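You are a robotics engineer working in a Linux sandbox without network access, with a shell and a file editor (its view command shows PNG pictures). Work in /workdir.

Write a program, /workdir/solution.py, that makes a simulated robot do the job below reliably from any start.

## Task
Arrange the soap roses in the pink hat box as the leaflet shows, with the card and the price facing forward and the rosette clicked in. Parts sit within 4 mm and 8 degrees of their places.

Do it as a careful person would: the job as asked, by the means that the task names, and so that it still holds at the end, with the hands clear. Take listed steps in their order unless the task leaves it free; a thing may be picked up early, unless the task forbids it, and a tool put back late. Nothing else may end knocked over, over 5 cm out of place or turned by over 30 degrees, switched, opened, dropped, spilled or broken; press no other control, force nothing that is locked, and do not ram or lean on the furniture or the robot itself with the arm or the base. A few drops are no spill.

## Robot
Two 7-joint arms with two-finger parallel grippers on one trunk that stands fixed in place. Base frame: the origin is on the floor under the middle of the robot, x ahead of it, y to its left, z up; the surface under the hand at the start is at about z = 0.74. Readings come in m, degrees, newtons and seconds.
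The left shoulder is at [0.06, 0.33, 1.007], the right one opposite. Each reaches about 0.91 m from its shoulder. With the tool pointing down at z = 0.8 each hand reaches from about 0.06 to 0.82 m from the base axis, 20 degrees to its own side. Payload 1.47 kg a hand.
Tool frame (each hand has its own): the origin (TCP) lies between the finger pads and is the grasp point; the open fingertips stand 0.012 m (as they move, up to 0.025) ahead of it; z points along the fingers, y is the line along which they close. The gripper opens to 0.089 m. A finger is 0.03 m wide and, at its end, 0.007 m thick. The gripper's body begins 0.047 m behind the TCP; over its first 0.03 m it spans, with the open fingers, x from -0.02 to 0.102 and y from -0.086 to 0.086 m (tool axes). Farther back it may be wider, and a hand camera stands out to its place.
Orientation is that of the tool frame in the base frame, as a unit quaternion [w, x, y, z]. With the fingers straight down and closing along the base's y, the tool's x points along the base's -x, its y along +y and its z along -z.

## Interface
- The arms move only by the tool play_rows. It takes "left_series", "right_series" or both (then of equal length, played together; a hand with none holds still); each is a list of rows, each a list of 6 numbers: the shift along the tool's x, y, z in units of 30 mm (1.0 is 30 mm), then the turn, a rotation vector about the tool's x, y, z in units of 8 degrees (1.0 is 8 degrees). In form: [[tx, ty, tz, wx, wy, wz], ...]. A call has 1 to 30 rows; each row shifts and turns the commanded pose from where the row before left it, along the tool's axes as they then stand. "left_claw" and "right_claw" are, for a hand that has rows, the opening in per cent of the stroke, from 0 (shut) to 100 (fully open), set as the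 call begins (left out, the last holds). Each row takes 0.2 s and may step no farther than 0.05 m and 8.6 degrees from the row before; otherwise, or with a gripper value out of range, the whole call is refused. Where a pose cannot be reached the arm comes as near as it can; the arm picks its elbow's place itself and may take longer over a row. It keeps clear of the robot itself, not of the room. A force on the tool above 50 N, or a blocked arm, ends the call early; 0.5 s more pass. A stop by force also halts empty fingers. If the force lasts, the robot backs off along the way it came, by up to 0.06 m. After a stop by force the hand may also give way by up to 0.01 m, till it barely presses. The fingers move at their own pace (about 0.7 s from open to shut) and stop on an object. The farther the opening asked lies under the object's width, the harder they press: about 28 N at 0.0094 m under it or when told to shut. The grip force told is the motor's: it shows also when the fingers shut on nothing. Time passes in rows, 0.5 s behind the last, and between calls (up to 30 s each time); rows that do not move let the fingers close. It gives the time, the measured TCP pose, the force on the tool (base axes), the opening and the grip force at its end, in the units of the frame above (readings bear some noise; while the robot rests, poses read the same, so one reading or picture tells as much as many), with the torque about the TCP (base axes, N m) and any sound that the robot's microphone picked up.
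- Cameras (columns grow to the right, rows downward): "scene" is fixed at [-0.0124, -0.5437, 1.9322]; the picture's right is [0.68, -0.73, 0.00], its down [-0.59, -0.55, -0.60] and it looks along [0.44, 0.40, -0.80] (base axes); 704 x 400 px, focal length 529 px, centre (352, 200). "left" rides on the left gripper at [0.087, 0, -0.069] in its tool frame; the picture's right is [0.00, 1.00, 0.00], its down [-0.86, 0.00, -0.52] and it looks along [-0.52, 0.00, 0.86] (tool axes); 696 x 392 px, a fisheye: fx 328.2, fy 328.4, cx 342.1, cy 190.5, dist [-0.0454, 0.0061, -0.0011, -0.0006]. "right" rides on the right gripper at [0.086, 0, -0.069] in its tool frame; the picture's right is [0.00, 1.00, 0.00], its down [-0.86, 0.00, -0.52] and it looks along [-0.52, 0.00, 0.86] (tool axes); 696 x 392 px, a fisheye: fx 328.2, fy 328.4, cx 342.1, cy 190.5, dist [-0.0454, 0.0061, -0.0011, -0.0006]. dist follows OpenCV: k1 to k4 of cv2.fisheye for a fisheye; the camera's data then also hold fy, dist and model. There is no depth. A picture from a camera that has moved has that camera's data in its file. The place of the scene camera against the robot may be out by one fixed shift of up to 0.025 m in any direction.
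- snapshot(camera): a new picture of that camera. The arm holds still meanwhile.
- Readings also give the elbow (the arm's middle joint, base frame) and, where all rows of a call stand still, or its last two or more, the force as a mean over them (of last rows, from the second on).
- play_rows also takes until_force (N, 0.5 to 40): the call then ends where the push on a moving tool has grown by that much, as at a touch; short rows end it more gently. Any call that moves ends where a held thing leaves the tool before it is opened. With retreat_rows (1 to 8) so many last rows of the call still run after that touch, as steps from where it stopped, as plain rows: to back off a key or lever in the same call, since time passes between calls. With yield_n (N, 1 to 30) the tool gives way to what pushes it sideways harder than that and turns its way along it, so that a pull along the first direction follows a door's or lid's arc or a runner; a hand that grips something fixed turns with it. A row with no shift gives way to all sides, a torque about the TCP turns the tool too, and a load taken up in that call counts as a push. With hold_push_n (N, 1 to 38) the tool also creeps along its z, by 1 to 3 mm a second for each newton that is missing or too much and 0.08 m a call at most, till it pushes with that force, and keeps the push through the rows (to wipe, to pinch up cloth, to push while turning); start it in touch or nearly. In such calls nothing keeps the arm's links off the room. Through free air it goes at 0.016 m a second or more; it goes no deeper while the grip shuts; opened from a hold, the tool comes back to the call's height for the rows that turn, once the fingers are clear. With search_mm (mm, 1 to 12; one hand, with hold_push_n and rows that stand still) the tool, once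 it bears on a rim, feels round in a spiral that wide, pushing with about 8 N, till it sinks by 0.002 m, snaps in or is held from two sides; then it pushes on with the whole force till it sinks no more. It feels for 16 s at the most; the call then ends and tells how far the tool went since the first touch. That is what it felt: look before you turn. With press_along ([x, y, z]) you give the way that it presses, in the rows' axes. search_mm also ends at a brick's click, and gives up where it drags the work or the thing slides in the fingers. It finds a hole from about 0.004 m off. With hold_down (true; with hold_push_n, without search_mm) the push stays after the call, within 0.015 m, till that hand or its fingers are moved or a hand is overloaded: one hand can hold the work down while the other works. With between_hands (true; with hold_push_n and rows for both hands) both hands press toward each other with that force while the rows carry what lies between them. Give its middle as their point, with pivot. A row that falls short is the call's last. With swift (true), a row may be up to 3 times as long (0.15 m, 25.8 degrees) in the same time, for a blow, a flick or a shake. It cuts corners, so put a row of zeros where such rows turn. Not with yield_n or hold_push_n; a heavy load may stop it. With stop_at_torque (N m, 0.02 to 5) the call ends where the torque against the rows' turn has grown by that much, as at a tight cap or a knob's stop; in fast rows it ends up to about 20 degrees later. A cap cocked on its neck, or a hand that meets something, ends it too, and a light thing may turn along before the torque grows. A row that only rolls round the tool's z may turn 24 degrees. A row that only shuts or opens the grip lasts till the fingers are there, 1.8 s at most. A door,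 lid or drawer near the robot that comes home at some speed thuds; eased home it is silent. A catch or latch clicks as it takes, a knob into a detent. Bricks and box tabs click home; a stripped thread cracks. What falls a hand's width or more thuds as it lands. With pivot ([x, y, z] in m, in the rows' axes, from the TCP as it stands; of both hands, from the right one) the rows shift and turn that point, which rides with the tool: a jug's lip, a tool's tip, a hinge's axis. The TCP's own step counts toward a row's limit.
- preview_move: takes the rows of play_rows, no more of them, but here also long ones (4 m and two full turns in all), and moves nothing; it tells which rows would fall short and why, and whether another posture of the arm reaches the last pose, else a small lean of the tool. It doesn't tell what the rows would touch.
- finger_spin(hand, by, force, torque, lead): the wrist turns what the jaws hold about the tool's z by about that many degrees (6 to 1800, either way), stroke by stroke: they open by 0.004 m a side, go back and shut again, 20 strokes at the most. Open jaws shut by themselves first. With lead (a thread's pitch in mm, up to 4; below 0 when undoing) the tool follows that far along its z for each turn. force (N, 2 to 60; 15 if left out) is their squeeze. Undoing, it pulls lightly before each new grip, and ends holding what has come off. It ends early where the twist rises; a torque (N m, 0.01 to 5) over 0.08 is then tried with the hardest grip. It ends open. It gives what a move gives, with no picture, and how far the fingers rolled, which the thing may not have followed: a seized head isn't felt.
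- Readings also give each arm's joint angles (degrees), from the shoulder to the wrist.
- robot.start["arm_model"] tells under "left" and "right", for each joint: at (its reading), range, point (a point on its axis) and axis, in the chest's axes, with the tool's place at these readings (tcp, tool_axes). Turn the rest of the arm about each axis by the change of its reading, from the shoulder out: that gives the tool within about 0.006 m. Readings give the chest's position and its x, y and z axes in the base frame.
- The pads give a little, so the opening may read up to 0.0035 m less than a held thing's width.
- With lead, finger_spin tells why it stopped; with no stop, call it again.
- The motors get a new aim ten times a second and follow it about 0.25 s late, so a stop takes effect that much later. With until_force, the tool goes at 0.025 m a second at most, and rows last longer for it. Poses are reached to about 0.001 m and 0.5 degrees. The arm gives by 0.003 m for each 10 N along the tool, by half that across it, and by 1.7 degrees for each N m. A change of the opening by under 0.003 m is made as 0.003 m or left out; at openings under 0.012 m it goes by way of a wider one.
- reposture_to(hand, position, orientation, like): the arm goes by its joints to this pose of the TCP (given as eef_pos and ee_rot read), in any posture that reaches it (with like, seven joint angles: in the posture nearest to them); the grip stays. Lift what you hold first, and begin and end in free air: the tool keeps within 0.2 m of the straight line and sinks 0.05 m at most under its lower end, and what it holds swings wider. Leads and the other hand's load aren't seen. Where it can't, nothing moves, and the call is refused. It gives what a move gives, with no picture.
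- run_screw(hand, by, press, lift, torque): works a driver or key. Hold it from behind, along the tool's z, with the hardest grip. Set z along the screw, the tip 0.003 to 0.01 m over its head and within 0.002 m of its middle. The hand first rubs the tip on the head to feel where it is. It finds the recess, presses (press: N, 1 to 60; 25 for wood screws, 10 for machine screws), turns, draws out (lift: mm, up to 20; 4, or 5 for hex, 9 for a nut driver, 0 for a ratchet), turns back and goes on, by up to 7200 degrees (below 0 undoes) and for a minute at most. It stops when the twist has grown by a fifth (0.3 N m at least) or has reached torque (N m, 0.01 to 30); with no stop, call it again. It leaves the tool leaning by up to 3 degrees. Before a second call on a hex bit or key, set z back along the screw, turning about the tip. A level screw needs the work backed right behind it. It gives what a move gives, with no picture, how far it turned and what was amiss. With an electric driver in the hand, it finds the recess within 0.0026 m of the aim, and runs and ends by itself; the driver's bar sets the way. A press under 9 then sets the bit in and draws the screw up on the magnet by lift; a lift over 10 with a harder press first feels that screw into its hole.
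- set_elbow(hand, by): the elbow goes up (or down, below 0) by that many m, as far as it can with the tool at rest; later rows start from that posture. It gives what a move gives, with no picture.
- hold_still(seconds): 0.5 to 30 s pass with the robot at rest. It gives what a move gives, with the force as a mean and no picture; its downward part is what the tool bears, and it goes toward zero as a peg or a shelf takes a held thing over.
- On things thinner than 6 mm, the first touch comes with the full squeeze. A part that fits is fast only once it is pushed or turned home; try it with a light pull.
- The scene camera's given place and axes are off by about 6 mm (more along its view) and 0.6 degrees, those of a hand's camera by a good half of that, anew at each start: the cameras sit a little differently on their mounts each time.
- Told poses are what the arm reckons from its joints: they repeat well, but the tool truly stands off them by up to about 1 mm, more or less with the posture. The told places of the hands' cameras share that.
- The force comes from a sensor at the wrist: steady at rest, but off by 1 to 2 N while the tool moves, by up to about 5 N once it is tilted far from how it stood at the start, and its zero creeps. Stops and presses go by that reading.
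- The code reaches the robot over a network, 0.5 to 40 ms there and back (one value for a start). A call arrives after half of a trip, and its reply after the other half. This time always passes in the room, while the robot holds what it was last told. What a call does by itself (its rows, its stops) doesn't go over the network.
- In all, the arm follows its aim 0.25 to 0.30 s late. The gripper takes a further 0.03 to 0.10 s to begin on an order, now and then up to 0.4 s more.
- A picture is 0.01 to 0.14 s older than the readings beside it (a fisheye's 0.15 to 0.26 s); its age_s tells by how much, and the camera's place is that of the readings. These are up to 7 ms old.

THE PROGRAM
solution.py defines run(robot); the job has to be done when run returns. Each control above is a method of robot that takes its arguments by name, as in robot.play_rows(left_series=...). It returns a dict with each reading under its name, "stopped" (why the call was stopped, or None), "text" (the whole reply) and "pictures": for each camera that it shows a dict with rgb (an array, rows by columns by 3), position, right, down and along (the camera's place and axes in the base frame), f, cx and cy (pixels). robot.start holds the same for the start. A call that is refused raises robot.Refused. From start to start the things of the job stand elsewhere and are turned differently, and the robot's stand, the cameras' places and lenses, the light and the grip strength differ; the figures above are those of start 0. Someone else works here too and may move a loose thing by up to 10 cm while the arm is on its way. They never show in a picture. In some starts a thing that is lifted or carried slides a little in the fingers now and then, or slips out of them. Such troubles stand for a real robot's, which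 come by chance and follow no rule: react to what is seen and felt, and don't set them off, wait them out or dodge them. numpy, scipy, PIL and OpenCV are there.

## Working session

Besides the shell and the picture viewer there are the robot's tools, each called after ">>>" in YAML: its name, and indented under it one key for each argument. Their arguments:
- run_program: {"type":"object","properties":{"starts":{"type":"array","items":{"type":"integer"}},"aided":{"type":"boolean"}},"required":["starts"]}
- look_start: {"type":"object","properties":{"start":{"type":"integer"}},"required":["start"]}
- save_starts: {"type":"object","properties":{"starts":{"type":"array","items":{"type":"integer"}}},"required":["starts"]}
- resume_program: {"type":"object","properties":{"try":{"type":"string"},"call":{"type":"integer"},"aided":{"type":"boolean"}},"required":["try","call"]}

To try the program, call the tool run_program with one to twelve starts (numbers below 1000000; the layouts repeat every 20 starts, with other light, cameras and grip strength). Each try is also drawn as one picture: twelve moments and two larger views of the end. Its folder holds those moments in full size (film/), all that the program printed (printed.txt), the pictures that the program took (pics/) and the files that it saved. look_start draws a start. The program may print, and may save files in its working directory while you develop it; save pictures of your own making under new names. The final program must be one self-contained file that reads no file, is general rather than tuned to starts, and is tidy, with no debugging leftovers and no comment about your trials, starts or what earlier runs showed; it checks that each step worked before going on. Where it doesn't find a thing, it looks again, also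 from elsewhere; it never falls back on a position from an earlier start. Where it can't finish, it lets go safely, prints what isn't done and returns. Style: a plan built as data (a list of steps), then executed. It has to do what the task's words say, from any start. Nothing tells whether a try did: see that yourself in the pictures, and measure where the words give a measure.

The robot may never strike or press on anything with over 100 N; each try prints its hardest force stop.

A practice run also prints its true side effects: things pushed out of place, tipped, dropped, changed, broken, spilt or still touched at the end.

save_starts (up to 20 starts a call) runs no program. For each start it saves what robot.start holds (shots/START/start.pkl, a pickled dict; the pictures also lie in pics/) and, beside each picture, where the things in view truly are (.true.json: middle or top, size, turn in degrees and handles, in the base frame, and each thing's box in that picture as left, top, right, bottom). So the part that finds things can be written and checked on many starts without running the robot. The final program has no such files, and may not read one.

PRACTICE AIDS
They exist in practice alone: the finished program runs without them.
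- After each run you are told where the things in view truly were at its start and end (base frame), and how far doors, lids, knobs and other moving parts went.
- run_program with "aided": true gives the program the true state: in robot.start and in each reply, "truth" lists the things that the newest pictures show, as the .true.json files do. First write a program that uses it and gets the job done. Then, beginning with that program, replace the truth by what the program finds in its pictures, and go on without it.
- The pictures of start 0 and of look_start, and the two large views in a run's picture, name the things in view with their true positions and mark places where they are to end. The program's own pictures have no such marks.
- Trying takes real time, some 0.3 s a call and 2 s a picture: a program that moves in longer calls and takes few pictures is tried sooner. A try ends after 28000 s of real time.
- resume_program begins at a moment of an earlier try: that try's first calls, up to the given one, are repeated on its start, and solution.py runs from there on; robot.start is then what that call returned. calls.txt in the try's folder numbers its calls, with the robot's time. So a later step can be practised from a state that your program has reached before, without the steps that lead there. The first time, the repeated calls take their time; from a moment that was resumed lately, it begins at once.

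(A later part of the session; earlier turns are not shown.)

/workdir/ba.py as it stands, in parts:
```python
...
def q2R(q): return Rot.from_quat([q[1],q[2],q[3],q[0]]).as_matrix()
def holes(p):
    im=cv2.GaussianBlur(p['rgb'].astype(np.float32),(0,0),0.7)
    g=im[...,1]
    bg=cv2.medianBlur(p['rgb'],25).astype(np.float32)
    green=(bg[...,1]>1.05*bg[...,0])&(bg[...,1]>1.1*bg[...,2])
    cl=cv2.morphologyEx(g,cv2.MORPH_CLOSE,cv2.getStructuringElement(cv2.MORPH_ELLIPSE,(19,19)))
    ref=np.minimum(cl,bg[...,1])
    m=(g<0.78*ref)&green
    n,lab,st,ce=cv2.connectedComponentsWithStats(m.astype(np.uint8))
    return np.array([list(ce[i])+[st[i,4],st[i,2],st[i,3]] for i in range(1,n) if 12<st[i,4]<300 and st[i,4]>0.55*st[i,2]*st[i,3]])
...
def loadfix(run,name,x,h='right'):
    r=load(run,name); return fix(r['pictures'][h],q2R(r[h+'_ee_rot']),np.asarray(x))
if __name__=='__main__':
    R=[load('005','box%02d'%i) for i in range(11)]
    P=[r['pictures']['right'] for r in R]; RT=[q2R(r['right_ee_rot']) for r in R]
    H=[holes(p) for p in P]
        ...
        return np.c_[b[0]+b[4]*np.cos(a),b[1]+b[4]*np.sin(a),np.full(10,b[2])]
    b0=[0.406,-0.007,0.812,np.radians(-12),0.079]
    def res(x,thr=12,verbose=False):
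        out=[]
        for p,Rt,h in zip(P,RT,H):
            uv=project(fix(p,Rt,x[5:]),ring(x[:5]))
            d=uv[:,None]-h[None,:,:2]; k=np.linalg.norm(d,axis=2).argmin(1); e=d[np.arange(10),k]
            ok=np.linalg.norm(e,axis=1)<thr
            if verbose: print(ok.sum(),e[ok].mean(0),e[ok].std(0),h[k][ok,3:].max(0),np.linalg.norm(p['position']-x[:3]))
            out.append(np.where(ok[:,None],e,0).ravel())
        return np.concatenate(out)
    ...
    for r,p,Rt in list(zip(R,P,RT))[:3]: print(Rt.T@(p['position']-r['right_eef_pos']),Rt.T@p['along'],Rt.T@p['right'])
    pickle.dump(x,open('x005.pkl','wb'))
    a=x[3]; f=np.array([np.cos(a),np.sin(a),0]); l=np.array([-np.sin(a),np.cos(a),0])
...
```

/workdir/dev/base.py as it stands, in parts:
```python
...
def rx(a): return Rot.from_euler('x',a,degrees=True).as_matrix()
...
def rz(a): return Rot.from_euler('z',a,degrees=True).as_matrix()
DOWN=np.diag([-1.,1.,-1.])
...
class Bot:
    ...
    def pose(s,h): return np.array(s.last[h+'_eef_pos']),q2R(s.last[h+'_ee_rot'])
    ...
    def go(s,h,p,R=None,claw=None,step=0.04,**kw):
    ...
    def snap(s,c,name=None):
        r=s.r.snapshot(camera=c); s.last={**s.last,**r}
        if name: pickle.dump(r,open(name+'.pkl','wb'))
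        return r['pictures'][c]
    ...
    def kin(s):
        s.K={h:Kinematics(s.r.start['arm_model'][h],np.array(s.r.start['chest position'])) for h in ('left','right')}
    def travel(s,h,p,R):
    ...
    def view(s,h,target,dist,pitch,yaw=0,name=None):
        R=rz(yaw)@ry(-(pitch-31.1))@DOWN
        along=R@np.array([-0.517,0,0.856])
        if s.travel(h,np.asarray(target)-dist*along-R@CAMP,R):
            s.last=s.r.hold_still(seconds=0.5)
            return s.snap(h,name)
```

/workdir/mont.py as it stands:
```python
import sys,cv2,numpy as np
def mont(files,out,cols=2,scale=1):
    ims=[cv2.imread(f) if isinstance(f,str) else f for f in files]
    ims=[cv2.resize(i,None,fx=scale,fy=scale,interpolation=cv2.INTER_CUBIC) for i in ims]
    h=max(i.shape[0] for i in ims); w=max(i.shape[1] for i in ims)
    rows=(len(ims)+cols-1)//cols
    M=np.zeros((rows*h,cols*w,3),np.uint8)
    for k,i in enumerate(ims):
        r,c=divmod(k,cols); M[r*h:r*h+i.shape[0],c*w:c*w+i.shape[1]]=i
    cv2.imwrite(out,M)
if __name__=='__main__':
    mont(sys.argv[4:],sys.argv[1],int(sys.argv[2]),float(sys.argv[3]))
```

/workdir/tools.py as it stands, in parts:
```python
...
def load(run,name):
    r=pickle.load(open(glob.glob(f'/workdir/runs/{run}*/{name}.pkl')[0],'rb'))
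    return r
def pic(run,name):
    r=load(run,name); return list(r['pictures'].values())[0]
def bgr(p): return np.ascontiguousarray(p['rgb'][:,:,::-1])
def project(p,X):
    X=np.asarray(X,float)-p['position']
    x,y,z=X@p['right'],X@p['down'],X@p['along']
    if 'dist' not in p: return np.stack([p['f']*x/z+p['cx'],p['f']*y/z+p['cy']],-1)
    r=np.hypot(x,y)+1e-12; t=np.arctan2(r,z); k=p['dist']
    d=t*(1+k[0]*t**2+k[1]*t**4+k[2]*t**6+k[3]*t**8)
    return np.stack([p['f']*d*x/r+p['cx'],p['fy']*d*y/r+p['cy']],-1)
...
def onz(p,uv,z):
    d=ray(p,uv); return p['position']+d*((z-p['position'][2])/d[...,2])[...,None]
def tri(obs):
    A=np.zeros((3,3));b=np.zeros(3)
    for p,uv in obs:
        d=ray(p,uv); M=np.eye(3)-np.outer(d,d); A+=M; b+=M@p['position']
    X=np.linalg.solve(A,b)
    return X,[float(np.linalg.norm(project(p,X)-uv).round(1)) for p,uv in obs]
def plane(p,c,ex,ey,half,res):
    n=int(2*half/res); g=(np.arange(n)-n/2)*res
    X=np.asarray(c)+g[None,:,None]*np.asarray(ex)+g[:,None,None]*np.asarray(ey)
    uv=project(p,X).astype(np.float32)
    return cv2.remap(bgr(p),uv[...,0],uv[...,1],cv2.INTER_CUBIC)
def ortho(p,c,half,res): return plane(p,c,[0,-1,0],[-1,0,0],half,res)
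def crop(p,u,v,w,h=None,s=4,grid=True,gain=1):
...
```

View /workdir/v/a.png

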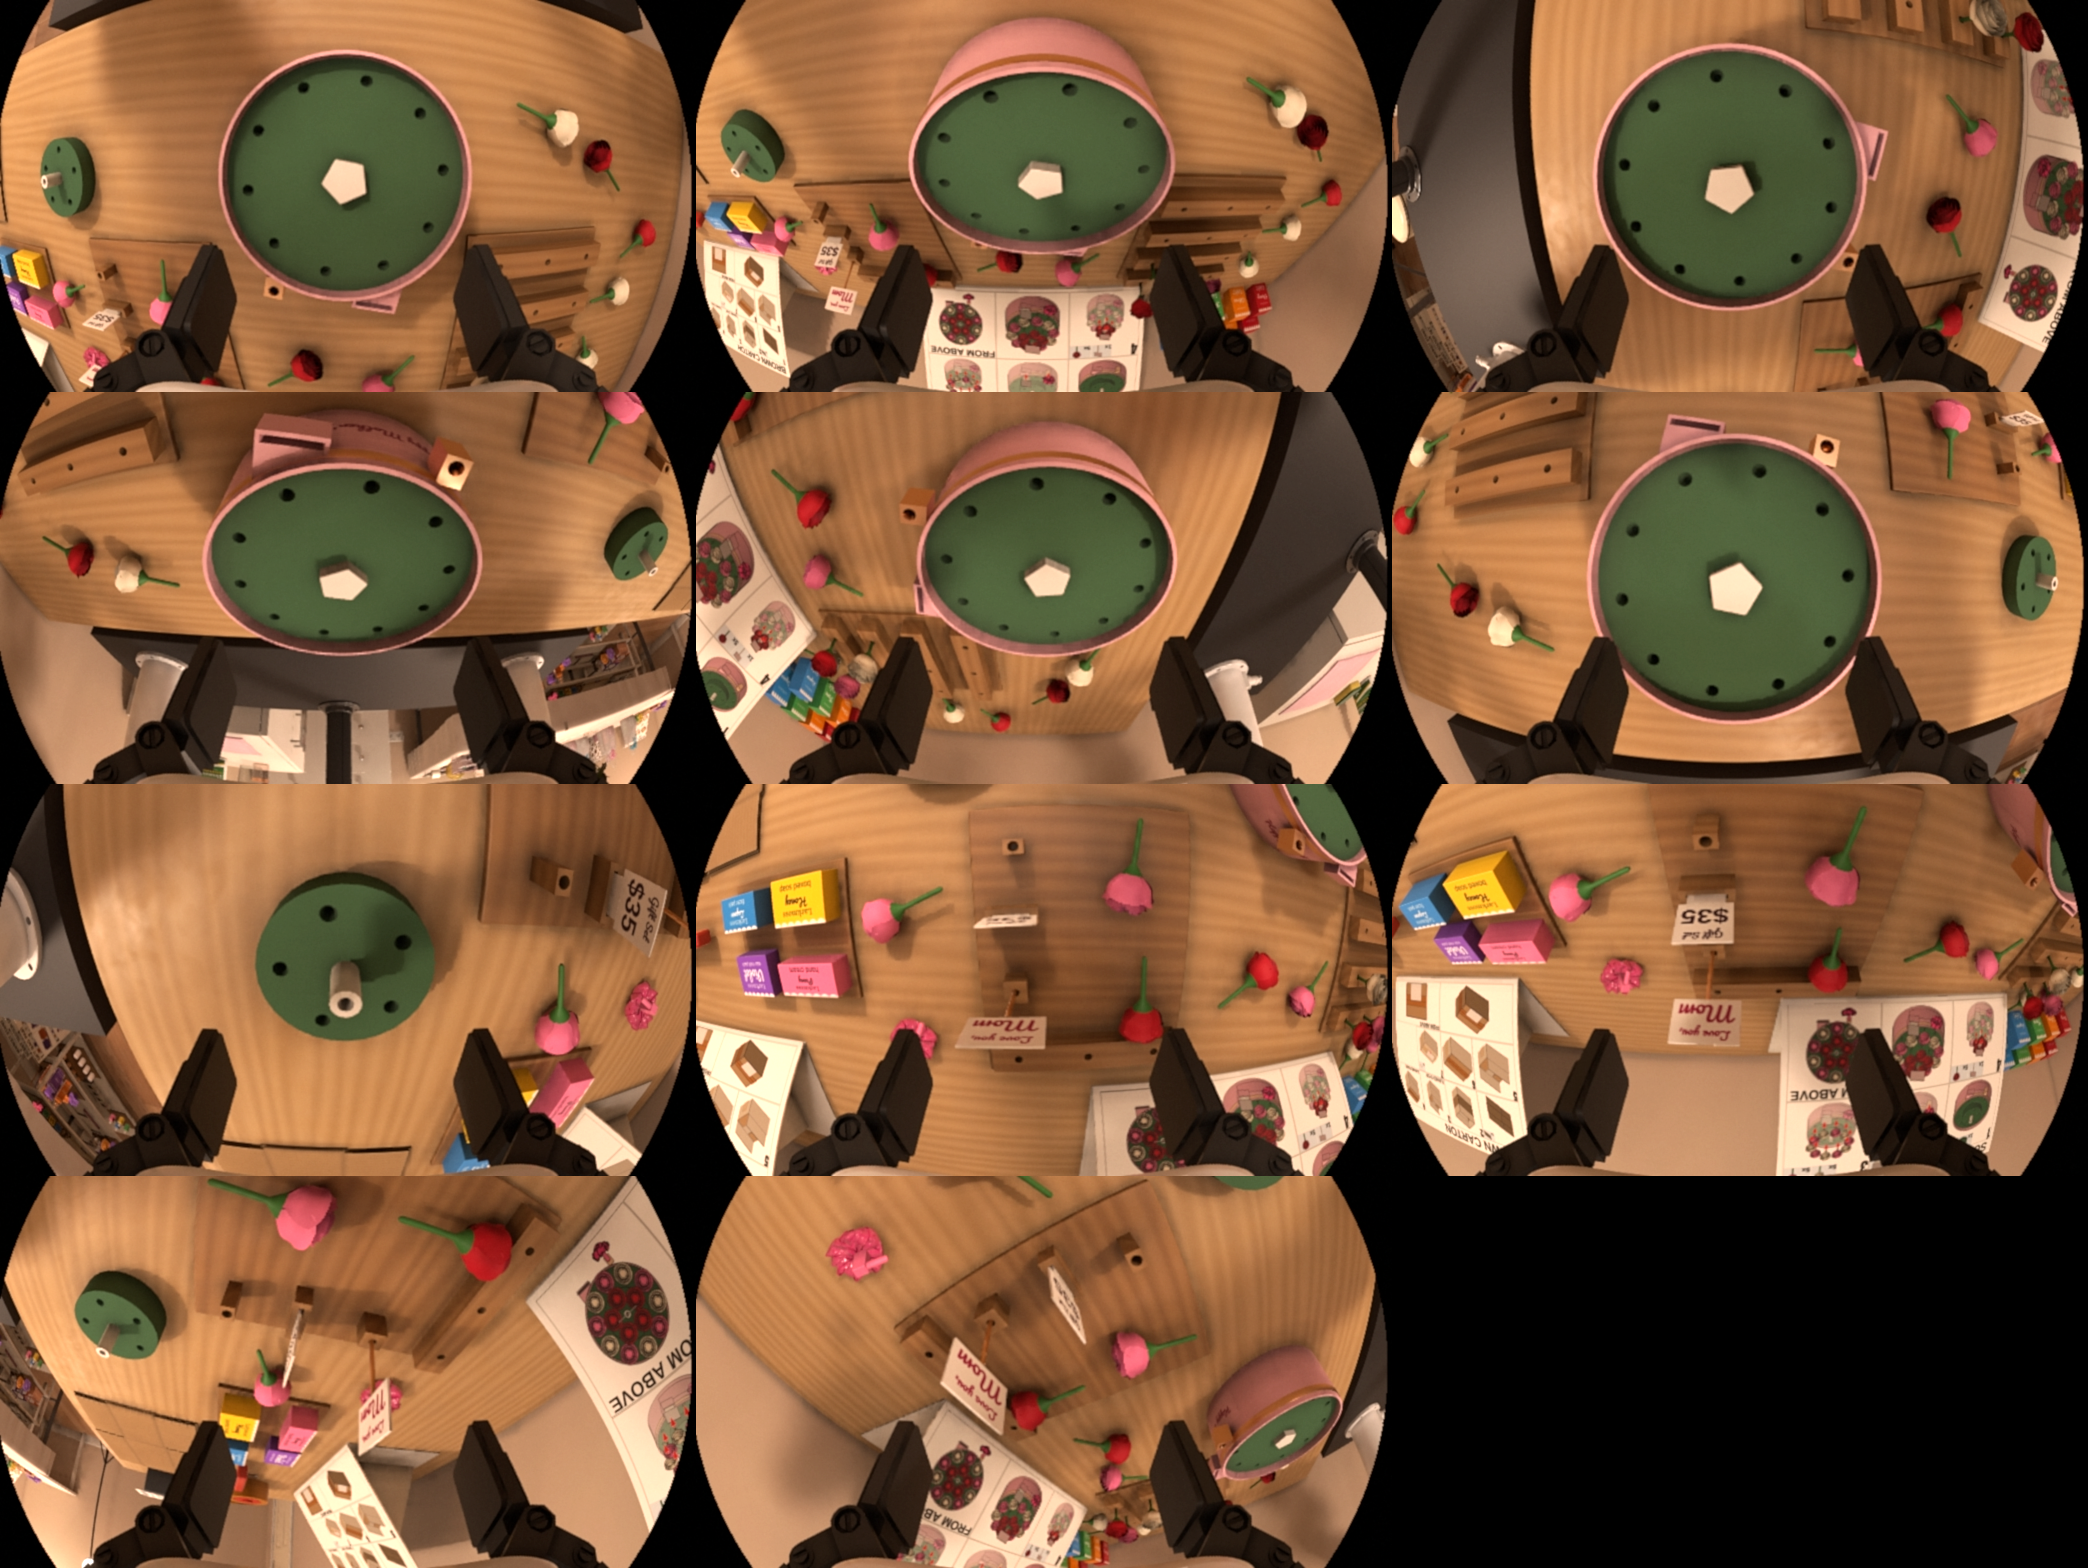

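```bash
cd /workdir; sed -i "s/RT=\[q2R(r\['right_ee_rot'\]) for r in R\]/RT=[camR(p) for p in P]/; s/^def holes(p):/def camR(p): return np.array([p['right'],p['down'],p['along']]).T\ndef holes(p):/; s/q2R(r\[h+'_ee_rot'\]),np/camR(r['pictures'][h]),np/; /Rt.T@(p\['position'\]-r/d" ba.py; python3 ba.py; python3 -c "
from tools import *
print(load('005','box00').keys(), load('005','box00')['text'])"
```

```text
[ 0.405  -0.0577  1.0199] -19.9099896753571 0.012809576520856639 [-297.9845 -185.3303  211.6208] [-38.8137  12.5315 -14.7267]
dict_keys(['stopped', 'text', 'taken', 'truth', 'pictures']) taken/workdir/ba.py:38: RuntimeWarning: Mean of empty slice.
  if verbose: print(ok.sum(),e[ok].mean(0),e[ok].std(0),h[k][ok,3:].max(0),np.linalg.norm(p['position']-x[:3]))
numpy/_core/_methods.py:136: RuntimeWarning: invalid value encountered in divide
  ret = um.true_divide(
numpy/_core/_methods.py:222: RuntimeWarning: Degrees of freedom <= 0 for slice
  ret = _var(a, axis=axis, dtype=dtype, out=out, ddof=ddof,
numpy/_core/_methods.py:180: RuntimeWarning: invalid value encountered in divide
  arrmean = um.true_divide(arrmean, div, out=arrmean,
numpy/_core/_methods.py:211: RuntimeWarning: invalid value encountered in divide
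  ret = um.true_divide(
Traceback (most recent call last):
  File "/workdir/ba.py", line 43, in <module>
    print(x[:3],np.degrees(x[3]),x[4],x[5:8]*1000,np.degrees(x[8:])); res(x,4,True)
                                                                      ~~~^^^^^^^^^^
  File "/workdir/ba.py", line 38, in res
    if verbose: print(ok.sum(),e[ok].mean(0),e[ok].std(0),h[k][ok,3:].max(0),np.linalg.norm(p['position']-x[:3]))
                                                          ~~~~~~~~~~~~~~~^^^
ValueError: zero-size array to reduction operation maximum which has no identity
```

```bash
cd /workdir; python3 - <<'E'
s=open('ba.py').read()
s=s.replace("out.append(np.where(ok[:,None],e,0).ravel())","out.append(np.where(ok[:,None],e,thr*0.7).ravel())")
s=s.replace("b0=[0.406,-0.007,0.812,np.radians(-12),0.079]","Q=onz(P[0],H[0][:,:2],0.812); Q=Q[np.linalg.norm(Q[:,:2]-[0.406,-0.007],axis=1)<0.1]; c=Q.mean(0); print(len(Q),c,np.linalg.norm(Q-c,axis=1))\n    b0=[c[0],c[1],0.812,np.radians(-12),np.linalg.norm(Q-c,axis=1).mean()]")
open('ba.py','w').write(s)
E
python3 ba.py 2>&1 | tail -20
```

```text
10 [ 0.3984 -0.0058  0.812 ] [0.0761 0.0758 0.0764 0.076  0.0764 0.0761 0.0762 0.0764 0.0759 0.0762]
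[ 0.399  -0.0067  0.8109] -11.652341123167028 0.07747288539434116 [-1.6251  1.3176 -3.291 ] [ 0.1369  0.0988 -0.3317]
10 [ 0.3625 -0.0756] [0.2007 0.1657] [13. 12.] 0.24826915731577617
10 [0.0429 0.0443] [0.1089 0.1255] [14. 13.] 0.24514907562137306
10 [-0.16   -0.1011] [0.1786 0.1453] [15. 13.] 0.24237345452856493
10 [ 0.0365 -0.04  ] [0.2417 0.1128] [13. 14.] 0.24696168052486128
10 [0.1852 0.1146] [0.1442 0.1368] [14. 14.] 0.2291629508843716
10 [-0.295  -0.0178] [0.2152 0.1954] [15. 13.] 0.24993141002678568
10 [0.0848 0.0102] [0.1715 0.1555] [14. 13.] 0.25160708035076945
10 [-0.1425  0.2671] [0.1754 0.2368] [17. 14.] 0.23100627956784783
10 [-0.0648 -0.1338] [0.1518 0.067 ] [15. 13.] 0.24956290412058657
10 [-0.2667 -0.0955] [0.261 0.143] [14. 13.] 0.24703427031908298
10 [0.2151 0.0522] [0.1722 0.1905] [14. 14.] 0.2110570923133919
[np.float64(-0.00163), np.float64(0.00132), np.float64(-0.00329), np.float64(0.00239), np.float64(0.00172), np.float64(-0.00579)]
```

```bash
cd /workdir; cat > /tmp/m.py <<'E'
import sys; sys.path.insert(0,'/workdir')
from ba import *
x=pickle.load(open('x005.pkl','rb'))
P={n:loadfix('005',n,x[5:]) for n in ['box%02d'%i for i in range(11)]+['ris1','card0','card1','card2','card3']}
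a=x[3]; f=np.array([np.cos(a),np.sin(a),0]); l=np.array([-np.sin(a),np.cos(a),0]); Z=np.array([0,0,1.])
B=np.array([x[0],x[1],0])
def g(im,half,res,c0=(0,0),sg=(1,1),gain=1.3,step=10):
    im=np.clip(im*gain,0,255).astype(np.uint8); n=im.shape[0]
    for ax in (0,1):
        for m in range(-2000,2000,step):
            k=int(round(n/2+sg[ax]*(m-c0[ax])/1000/res))
            if 0<=k<n:
                if ax==0: cv2.line(im,(k,0),(k,6),(255,255,0)); cv2.putText(im,str(m),(k-10,18),0,.35,(255,255,0)); 
                else: cv2.line(im,(0,k),(6,k),(255,255,0)); cv2.putText(im,str(m),(8,k+4),0,.35,(255,255,0))
    return im
def sweep(c,zs,names,half=0.008):
    out=[]
    for z in zs:
        S=np.array([plane(P[n],[c[0],c[1],z],l,f,half,0.0003).astype(float) for n in names]); S/=S.mean((1,2,3),keepdims=True)
        out.append(S.std(0).mean())
    return zs[np.argmin(out)]
E
cat > /tmp/m1.py <<'E'
exec(open('/tmp/m.py').read())
zs=np.arange(0.805,0.83,0.0005)
N=['box06','box07','box10','box05','box08']
print('key',sweep(B,zs,N,0.022),'socket',sweep(B+0.1*f-0.042*l,zs,N,0.007),'pocket',sweep(B+0.103*f+0.04*l,zs,N,0.008))
ims=[]
ims.append(g(plane(P['box10'],B+0.819*Z,l,f,0.03,0.00012),0.03,0.00012))
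ims.append(g(plane(P['box06'],B+0.1*f-0.045*l+0.818*Z,l,f,0.03,0.00012),0.03,0.00012,(-45,100)))
ims.append(g(plane(P['box06'],B+0.1*f+0.04*l+0.818*Z,l,f,0.03,0.00012),0.03,0.00012,(40,100)))
ims.append(g(plane(P['box07'],B+0.109*f+0.04*l+0.80*Z,l,-Z,0.03,0.00012),0.03,0.00012,(40,800),(1,-1)))
mont(ims,'v/a.png',4,1)
E
python3 /tmp/m1.py
```

```text
key 0.8194999999999985 socket 0.8164999999999988 pocket 0.8164999999999988
```

View /workdir/v/a.png

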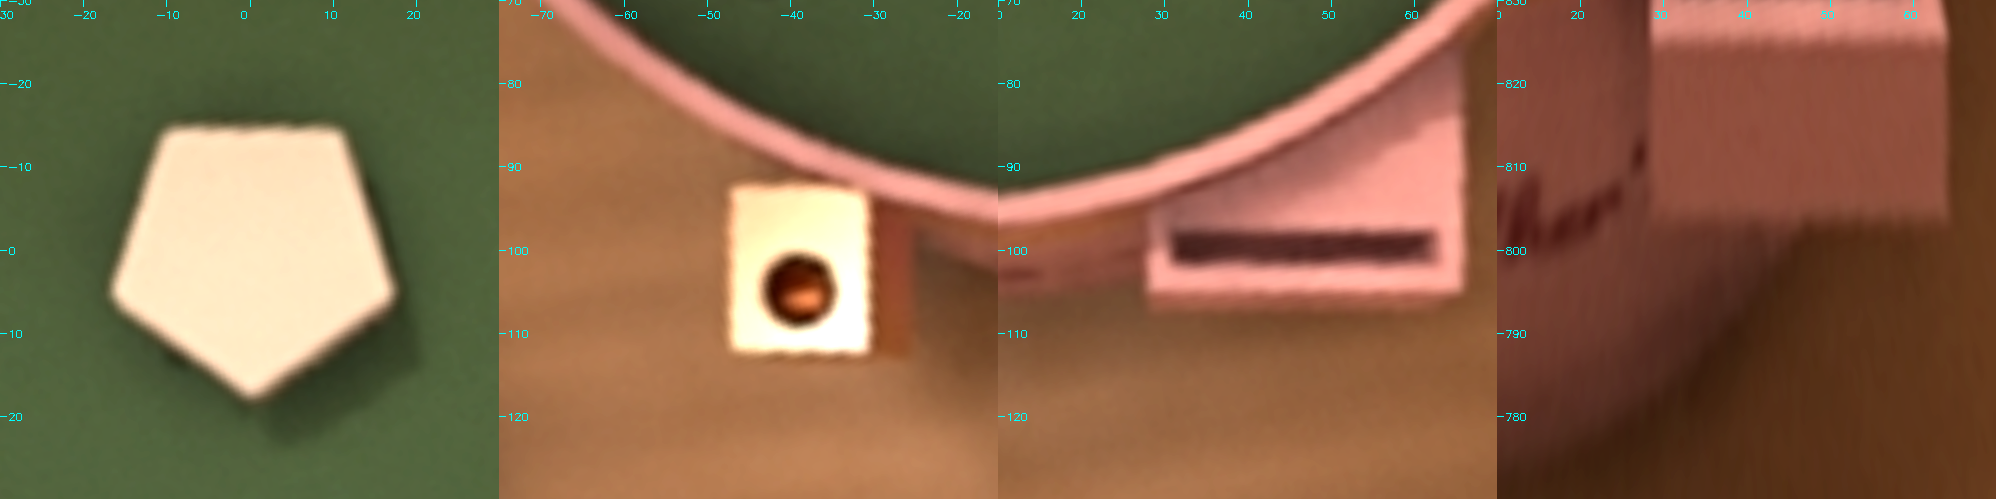

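```bash
cd /workdir; cat > /tmp/m2.py <<'E'
exec(open('/tmp/m.py').read())
def dark(p,X,r=9):
    u,v=project(p,X).round().astype(int); g=p['rgb'][v-r:v+r+1,u-r:u+r+1,0].astype(float)
    return u-r,v-r,g
obs=[]
for n in ['box00','box05','box06','box07','box10','box09']:
    u0,v0,G=dark(P[n],B+0.1048*f-0.039*l+0.817*Z,8)
    G=cv2.resize(P[n]['rgb'][v0:v0+17,u0:u0+17,1].astype(np.float32),None,fx=4,fy=4,interpolation=cv2.INTER_CUBIC)
    m=G<(np.percentile(G,75)+G.min())/2; lab,_=ndi.label(m); m=ndi.binary_fill_holes(lab==lab[34,34]); c=ndi.center_of_mass(m)
    obs.append((P[n],np.array([u0+(c[1]+.5)/4-.5,v0+(c[0]+.5)/4-.5])))
X,e=tri(obs); print('socket',(X-B)@f,(X-B)@l,X[2],e)
p=P['ris1']; h=holes(p); print(h)
for z in (0.768,0.77,0.772):
    Q=onz(p,h[:,:2],z); Q=Q[np.linalg.norm(Q[:,:2]-[0.399,-0.374],axis=1)<0.05]; c=Q.mean(0); print(z,c,np.linalg.norm(Q-c,axis=1),np.degrees(np.arctan2(Q[:,1]-c[1],Q[:,0]-c[0]))%72)
ims=[g(plane(p,[0.399,-0.374,0.77],[1,0,0],[0,-1,0],0.06,0.00024),0.06,0.00024)]
ims.append(g(plane(p,[0.399,-0.374,0.798],[1,0,0],[0,-1,0],0.03,0.00012),0.03,0.00012))
ims.append(g(plane(P['card0'],[0.534,-0.212,0.767],[0,1,0],[1,0,0],0.05,0.0002),0.05,0.0002))
ims.append(g(plane(P['card1'],[0.534,-0.212,0.767],[0,1,0],[1,0,0],0.05,0.0002),0.05,0.0002))
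ims.append(crop(P['card0'],305,190,125,180,s=3.2,gain=1.3)[:500]);ims.append(crop(P['card1'],315,180,125,165,s=3.0,gain=1.3))
ims.append(crop(P['card2'],335,200,160,165,s=3.0,gain=1.3));ims.append(crop(P['card3'],325,170,165,165,s=3.0,gain=1.3))
mont(ims,'v/a.png',4,1)
E
python3 /tmp/m2.py
```

```text
socket 0.10477394286261528 -0.03971317562231087 0.8155569749887547 [0.3, 0.3, 0.3, 0.6, 0.5, 0.7]
[[327.3433 129.2017 233.      18.      17.    ]
 [402.3739 157.8964 222.      18.      17.    ]
 [279.5515 184.5361 194.      16.      16.    ]
 [362.6923 196.      13.       5.       3.    ]
 [390.1871 222.2774 155.      15.      13.    ]
 [321.8667 235.8867 150.      15.      13.    ]]
0.768 [ 0.3999 -0.3765  0.768 ] [0.0382 0.0361 0.0389 0.0097 0.035  0.037 ] [34.6539 34.7453 31.1563 47.7627 31.3402 29.3485]
0.77 [ 0.3998 -0.3753  0.77  ] [0.0377 0.0357 0.0384 0.0096 0.0346 0.0365] [34.6539 34.7453 31.1563 47.7627 31.3402 29.3485]
0.772 [ 0.3998 -0.3742  0.772 ] [0.0372 0.0352 0.0379 0.0095 0.0341 0.0361] [34.6539 34.7453 31.1563 47.7627 31.3402 29.3485]
```

View /workdir/v/a.png

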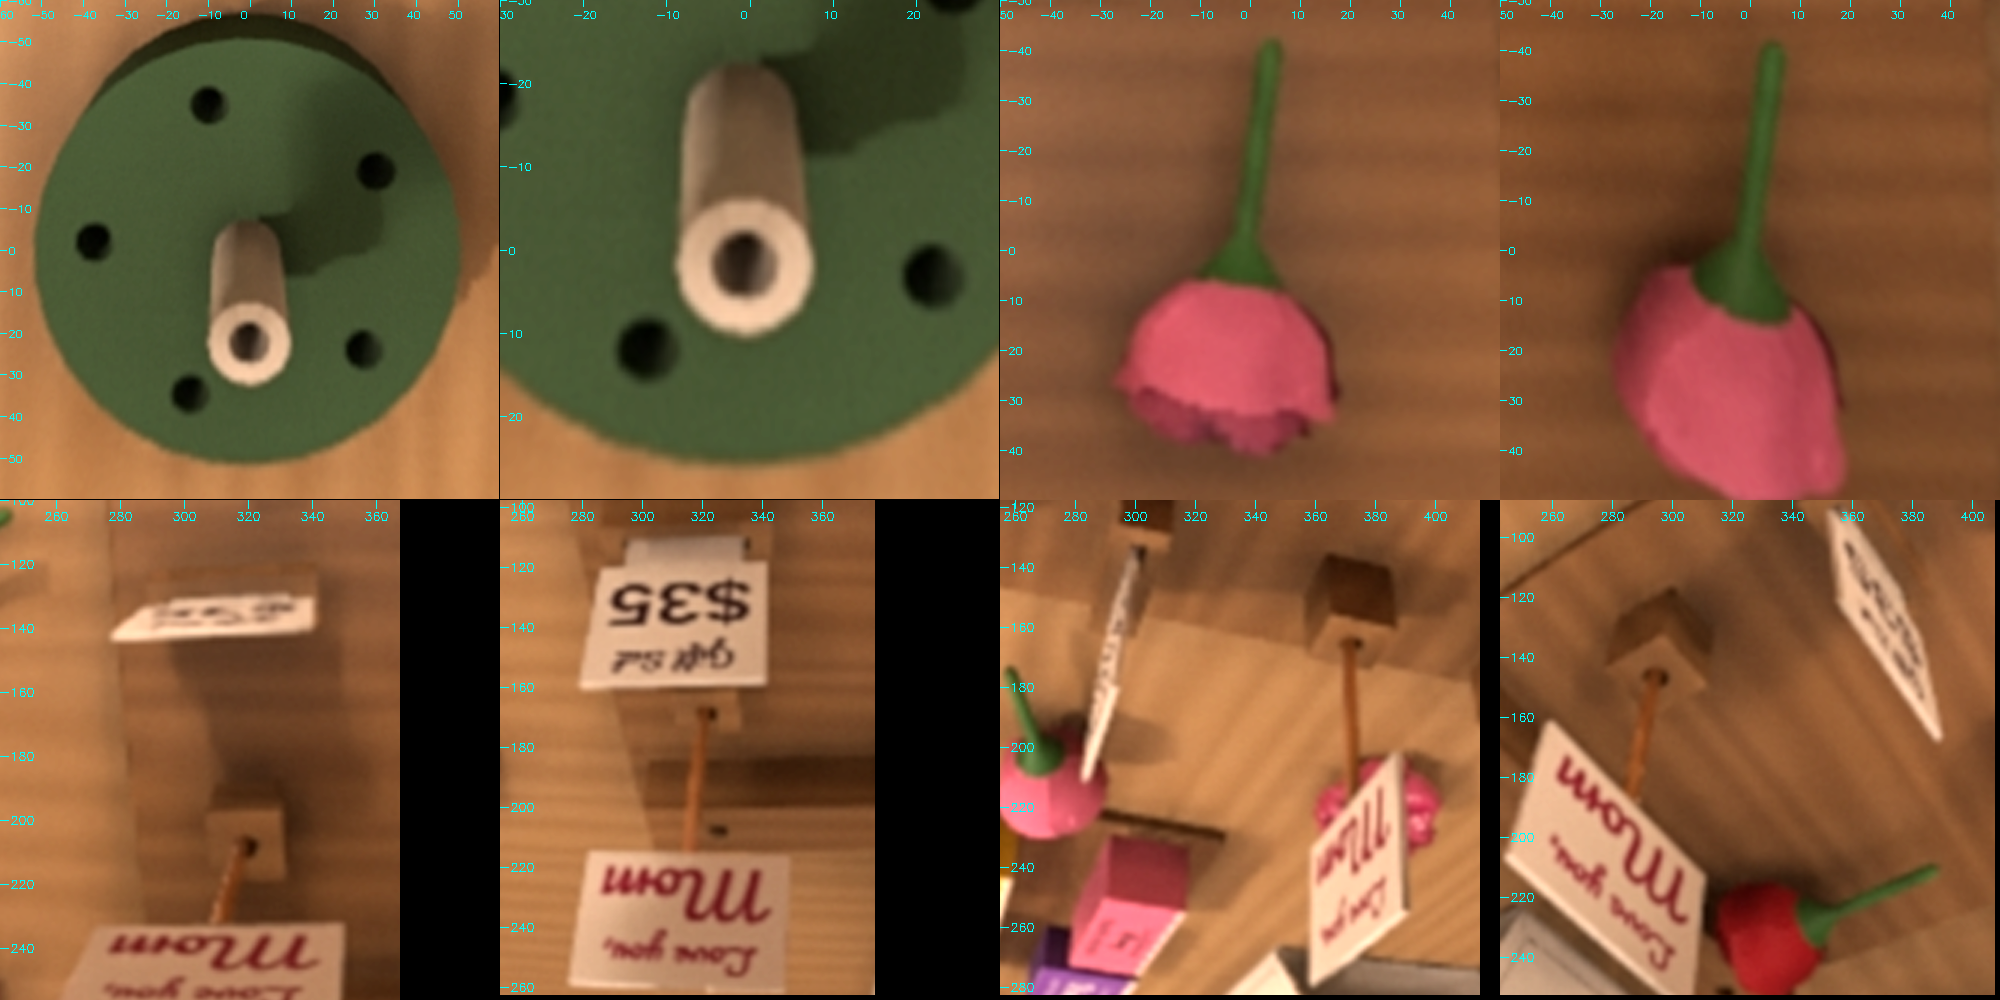

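```bash
cd /workdir; cat > /tmp/m3.py <<'E'
exec(open('/tmp/m.py').read())
def c(i,X,Y):
    u,v,w,h,s={0:(305,190,125,180,3.2),1:(315,180,125,165,3.),2:(335,200,160,165,3.),3:(325,170,165,165,3.)}[i]
    return P['card%d'%i],np.array([u-w/2+(X-500*i)/s,v-h/2+(Y-500)/s])
T={'price TR':[c(0,110,641),c(1,580,689),c(2,1085,781)],'price TL':[c(0,316,630),c(1,767,686),c(3,1941,741)],
'price BL':[c(1,768,561),c(3,1897,606),c(0,314,596)],'price BR':[c(1,600,567),c(3,1840,600)],
'tabL':[c(1,744,537),c(0,290,593)],'tabR':[c(1,629,538),c(0,170,596)],
'card BR':[c(0,99,925),c(1,588,851),c(2,1311,858),c(3,1550,720)],'card BL':[c(0,346,923),c(1,789,855),c(2,1399,753),c(3,1707,879)],
'card TR':[c(1,568,986),c(2,1311,986),c(3,1504,858)],'card TL':[c(1,786,993),c(2,1410,912)],
'hole':[c(0,247,847),c(1,708,714),c(2,1353,643),c(3,1657,678)]}
for k,v in T.items(): print(k,*tri(v))
ims=[]
for n in ['ros0','ros1','ros2']:
    p=pic('004',n); ims.append(crop(p,340,175,130,130,s=4,gain=1.4))
p=pic('004','ros0');ims.append(g(ortho(p,[0.41,-0.075,0.775],0.04,0.00016),0.04,0.00016,(-75,410),(-1,-1)))
mont(ims,'v/a.png',4,1)
E
python3 /tmp/m3.py
```

```text
price TR [ 0.5767 -0.3343  0.8193] [0.7, 0.6, 0.3]
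price TL [ 0.5745 -0.2918  0.8196] [0.6, 0.4, 1.0]
price BL [ 0.5781 -0.2935  0.7703] [4.5, 4.1, 3.3]
price BR [ 0.5753 -0.3269  0.7925] [13.6, 15.0]
tabL [ 0.5751 -0.2983  0.7691] [0.2, 0.2]
tabR [ 0.5757 -0.3285  0.7685] [0.7, 0.7]
card BR [ 0.6411 -0.3411  0.8242] [1.2, 1.2, 2.2, 0.9]
card BL [ 0.639  -0.285   0.8255] [0.6, 1.1, 1.9, 0.6]
card TR [ 0.6418 -0.3425  0.8633] [0.3, 0.5, 0.4]
card TL [ 0.6403 -0.2863  0.8651] [0.6, 0.7]
hole [ 0.6425 -0.31    0.7732] [0.2, 0.2, 0.5, 0.3]
```

View /workdir/v/a.png

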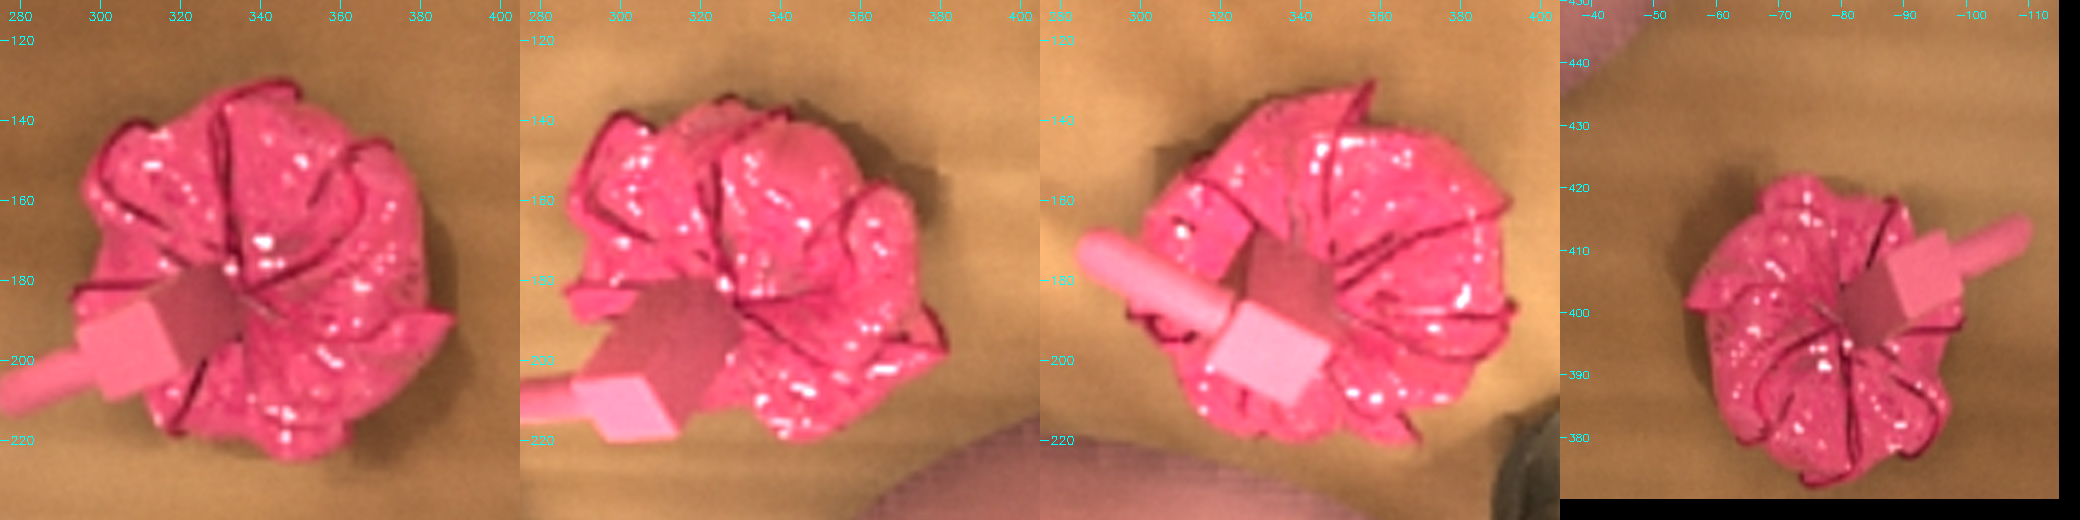

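```bash
cd /workdir; cat > /tmp/m4.py <<'E'
exec(open('/tmp/m.py').read())
Q=[pic('004',n) for n in ['ros0','ros1','ros2']]
def c(i,X,Y): return Q[i],np.array([340-65+(X-520*i)/4,175-65+Y/4])
T={'c1':[c(0,76,328),c(1,571,377),c(2,1242,300)],'c2':[c(0,152,300),c(1,642,374),c(2,1331,349)],'c3':[c(0,183,368),c(1,679,438),c(2,1295,404)],'c4':[c(0,106,399),c(1,608,442),c(2,1205,357)],
'tip':[c(0,8,392),c(2,1093,246)],'root':[c(0,88,368),c(2,1222,312)],'base2':[c(0,214,262),c(1,712,281),c(2,1335,268)],'base3':[c(0,245,330),c(1,745,335)],
'petal':[c(0,455,318),c(1,948,352),c(2,1417,441)],'petal2':[c(0,298,90),c(1,791,112),c(2,1510,205)],'p3':[c(0,74,297),c(1,567,291),c(2,1372,85)]}
for k,v in T.items(): print(k,*tri(v))
# furniture
p=pic('003','l0'); q=pic('003','l3'); q1=pic('003','l1')
def m(p,i,X,Y): return p,np.array([695-(X-1044*(i%2))/1.5,391-(Y-588*(i//2))/1.5])
print('leaf BL',*tri([m(p,0,325,453),m(q,3,1232,1103)]),'BR',*tri([m(p,0,825,447),m(q,3,1843,1131)]))
print('leaf TR',*tri([m(p,0,851,90),m(q1,1,1935,97),m(q,3,1892,620)]))
print('talc back blue',*tri([m(p,0,246,230),m(q,3,1180,846)]),'front blue',*tri([m(p,0,229,313),m(q,3,1148,939)]))
E
python3 /tmp/m4.py
python3 - <<'E'
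from tools import *
ims=[]
for s in (0,3,6,9,12,15):
    d=pickle.load(open(f'shots/{s}/start.pkl','rb'))
    p=d['pictures']['scene']
    res=0.002
    g=np.stack(np.meshgrid(1.05-np.arange(450)*res,0.7-np.arange(690)*res,indexing='ij'),-1)
    X=np.concatenate([g,np.full(g.shape[:2]+(1,),0.74)],-1)
    uv=project(p,X).astype(np.float32)
    im=cv2.remap(bgr(p),uv[...,0],uv[...,1],cv2.INTER_CUBIC)
    for x in np.arange(.2,1.05,.1): cv2.putText(im,'-%.1f'%x,(0,int((1.05-x)/res)+4),0,.4,(255,255,0))
    for y in np.arange(-.6,.7,.1): cv2.putText(im,'|%.1f'%y,(int((.7-y)/res),445),0,.4,(255,255,0))
    ims.append(im)
mont(ims,'v/a.png',3,1)
E
```

```text
c1 [ 0.4041 -0.1006  0.7733] [2.0, 2.8, 2.1]
c2 [ 0.3985 -0.0911  0.7763] [2.4, 2.9, 1.7]
c3 [ 0.4054 -0.0875  0.7801] [2.3, 2.0, 0.5]
c4 [ 0.4115 -0.097   0.7772] [1.9, 1.7, 0.2]
tip [ 0.4176 -0.1105  0.7677] [1.0, 1.1]
root [ 0.409  -0.0985  0.7733] [1.0, 1.2]
base2 [ 0.402  -0.0842  0.7599] [1.2, 1.4, 0.2]
base3 [ 0.411  -0.0804  0.7617] [1.2, 1.2]
petal [ 0.4054 -0.0547  0.7685] [1.9, 1.9, 0.8]
petal2 [ 0.382  -0.0739  0.7505] [1.8, 2.4, 0.6]
p3 [ 0.3954 -0.1028  0.762 ] [19.2, 6.5, 28.3]
leaf BL [0.767  0.1924 0.7479] [2.1, 2.3] BR [ 0.767  -0.236   0.7317] [0.5, 0.7]
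leaf TR [ 0.8332 -0.167   1.0184] [3.0, 6.4, 10.2]
talc back blue [0.9611 0.3236 0.8393] [1.8, 1.9] front blue [0.8542 0.2949 0.8204] [2.9, 3.1]
```

View /workdir/v/a.png

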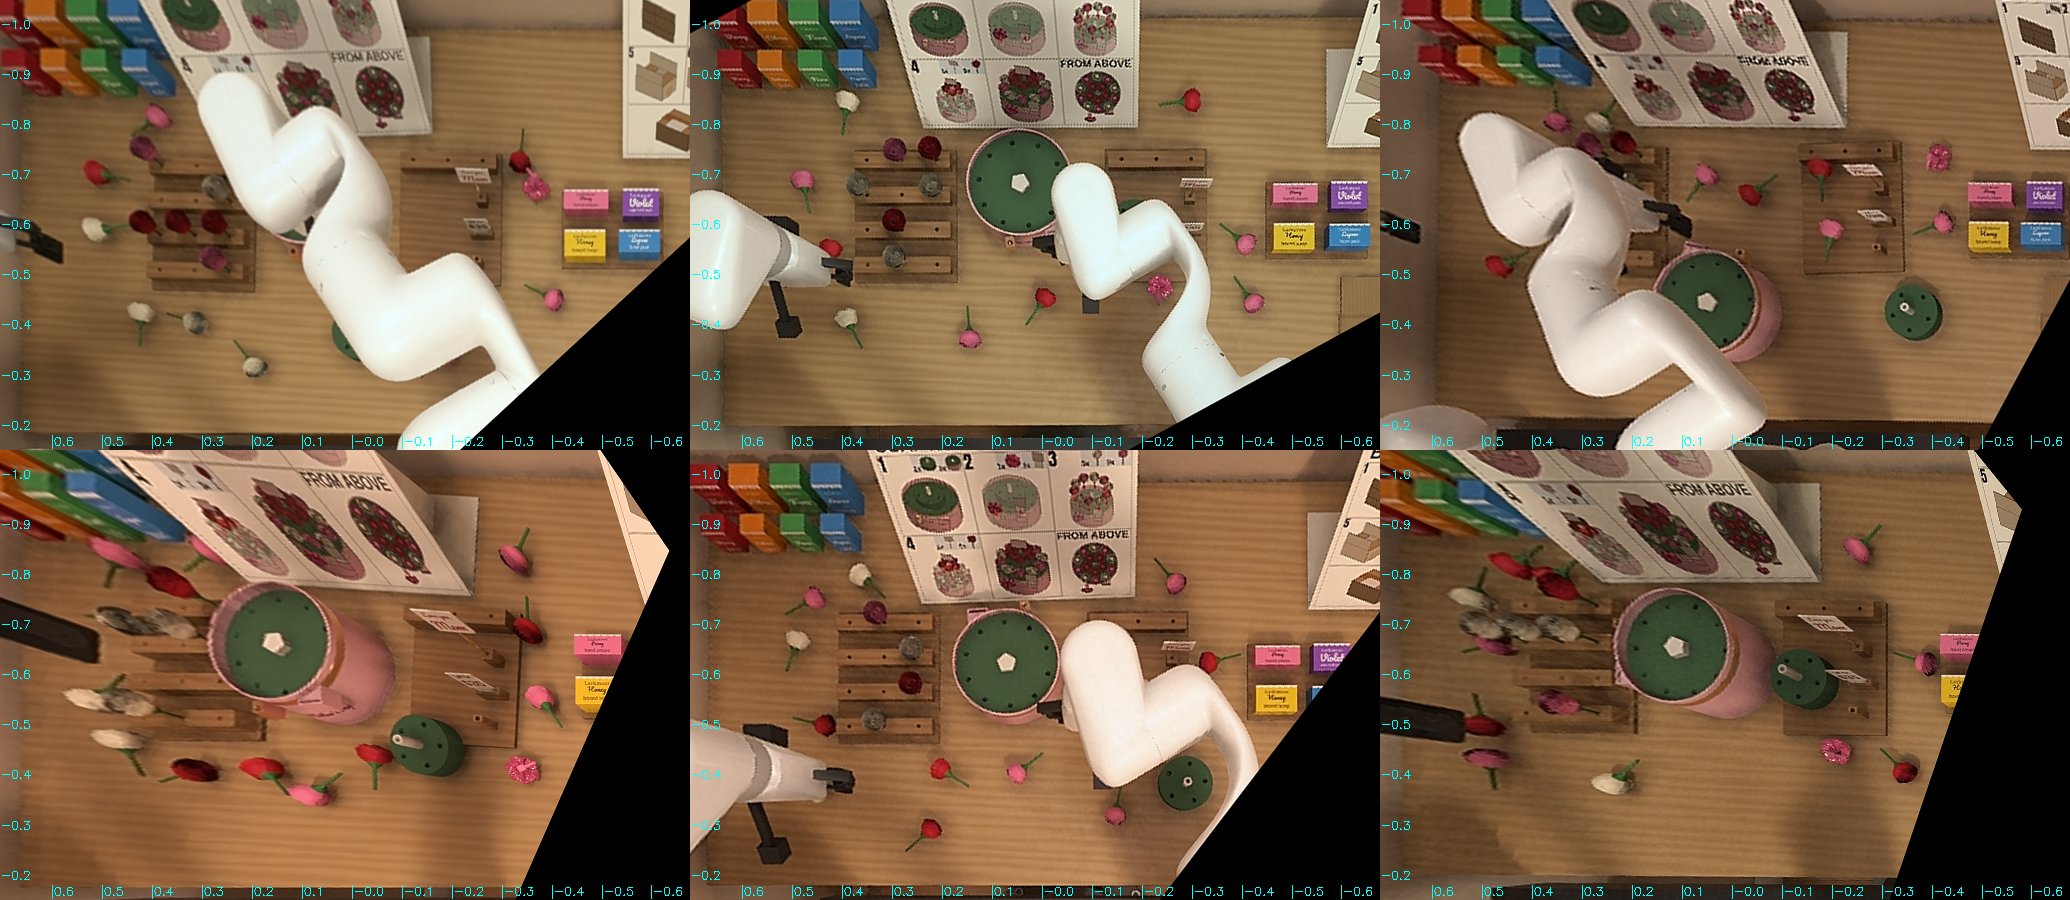

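```bash
cd /workdir
cat > dev/e4.py <<'E'
def tips(w): return 0.012+0.055*np.sqrt(1-((w/2-0.009)/0.055)**2)-0.042
def T(b,name): return [t for t in b.last['truth'] if t['name']==name]
def claw(b,h,w):
    b.last=b.r.play_rows(**{h+'_series':[[0]*6],h+'_claw':w/0.089*100}); print('claw',w,b.last[h+'_grip_width'],b.last[h+'_grasp_force'],b.last[h+'_wrist_force'])
def run(robot):
    b=Bot(robot); b.kin()
    b.travel('left',[0.35,0.42,1.05],DOWN)
    c=np.array([0.399,-0.0067,0.811]); a=-11.65
    R=rz(a)@DOWN
    b.travel('right',c+[0,0,0.12],R); claw(b,'right',0.05)
    b.go('right',c+[0,0,0.05],R)
    b.go('right',c+[0,0,0.0265],R,until_force=5)
    claw(b,'right',0)
    b.go('right',c+[0,0,0.0365],R,step=0.005)
    r=robot.hold_still(seconds=1); print(r['right_wrist_force'],r['right_moment'])
    b.snap('right','g0')
    b.go('right',c+[0.03,0,0.0365],rz(-90)@DOWN)
    b.go('right',c+[0.05,0,0.0365],rz(-180)@DOWN)
    b.go('right',c+[0.05,0,0.024],rz(-180)@DOWN,until_force=3)
    claw(b,'right',0.05)
    b.go('right',c+[0.05,0,0.1],rz(-180)@DOWN)
    # riser
    p=np.array([0.3995,-0.3745,0.77]); R=rz(32.3-144)@DOWN
    b.travel('right',p+[0,0,0.15],R); claw(b,'right',0.035)
    b.go('right',p+[0,0,0.03],R)
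    claw(b,'right',0)
    b.go('right',p+[0,0,0.2],R)
    r=robot.hold_still(seconds=1); print(r['right_wrist_force'],r['right_moment'])
    b.snap('right','g1')
    # underside seen by left
    b.travel('right',[0.45,-0.1,1.05],rx(70)@rz(-90)@DOWN)
    b.view('left',[0.45,-0.03,1.03],0.22,90,-90,name='g2')
    b.travel('left',[0.35,0.42,1.05],DOWN)
    R=rz(-180+72)@DOWN
    b.travel('right',c+[0.05,0,0.17],R)
    b.go('right',c+[0.05,0,0.075],R)
    b.snap('right','g3')
    b.go('right',c+[0.05,0,0.055],R,until_force=5)
    print(b.last['text'])
    claw(b,'right',0.04)
    b.go('right',c+[0.05,0,0.17],R)
    b.view('right',c+[0.05,0,0],0.22,31,-90,name='g4')
    b.travel('right',[0.45,-0.1,1.0],rz(-180)@DOWN); claw(b,'right',0.089)
    b.view('left',[0.45,-0.1,1.1],0.33,90,-90,name='g5')
    b.travel('right',[0.45,-0.1,1.0],rz(-90)@DOWN); claw(b,'right',0.04)
    b.snap('left','g6')
E
cat dev/base.py dev/kin.py dev/e4.py > solution.py
```

```text
(no output)
```

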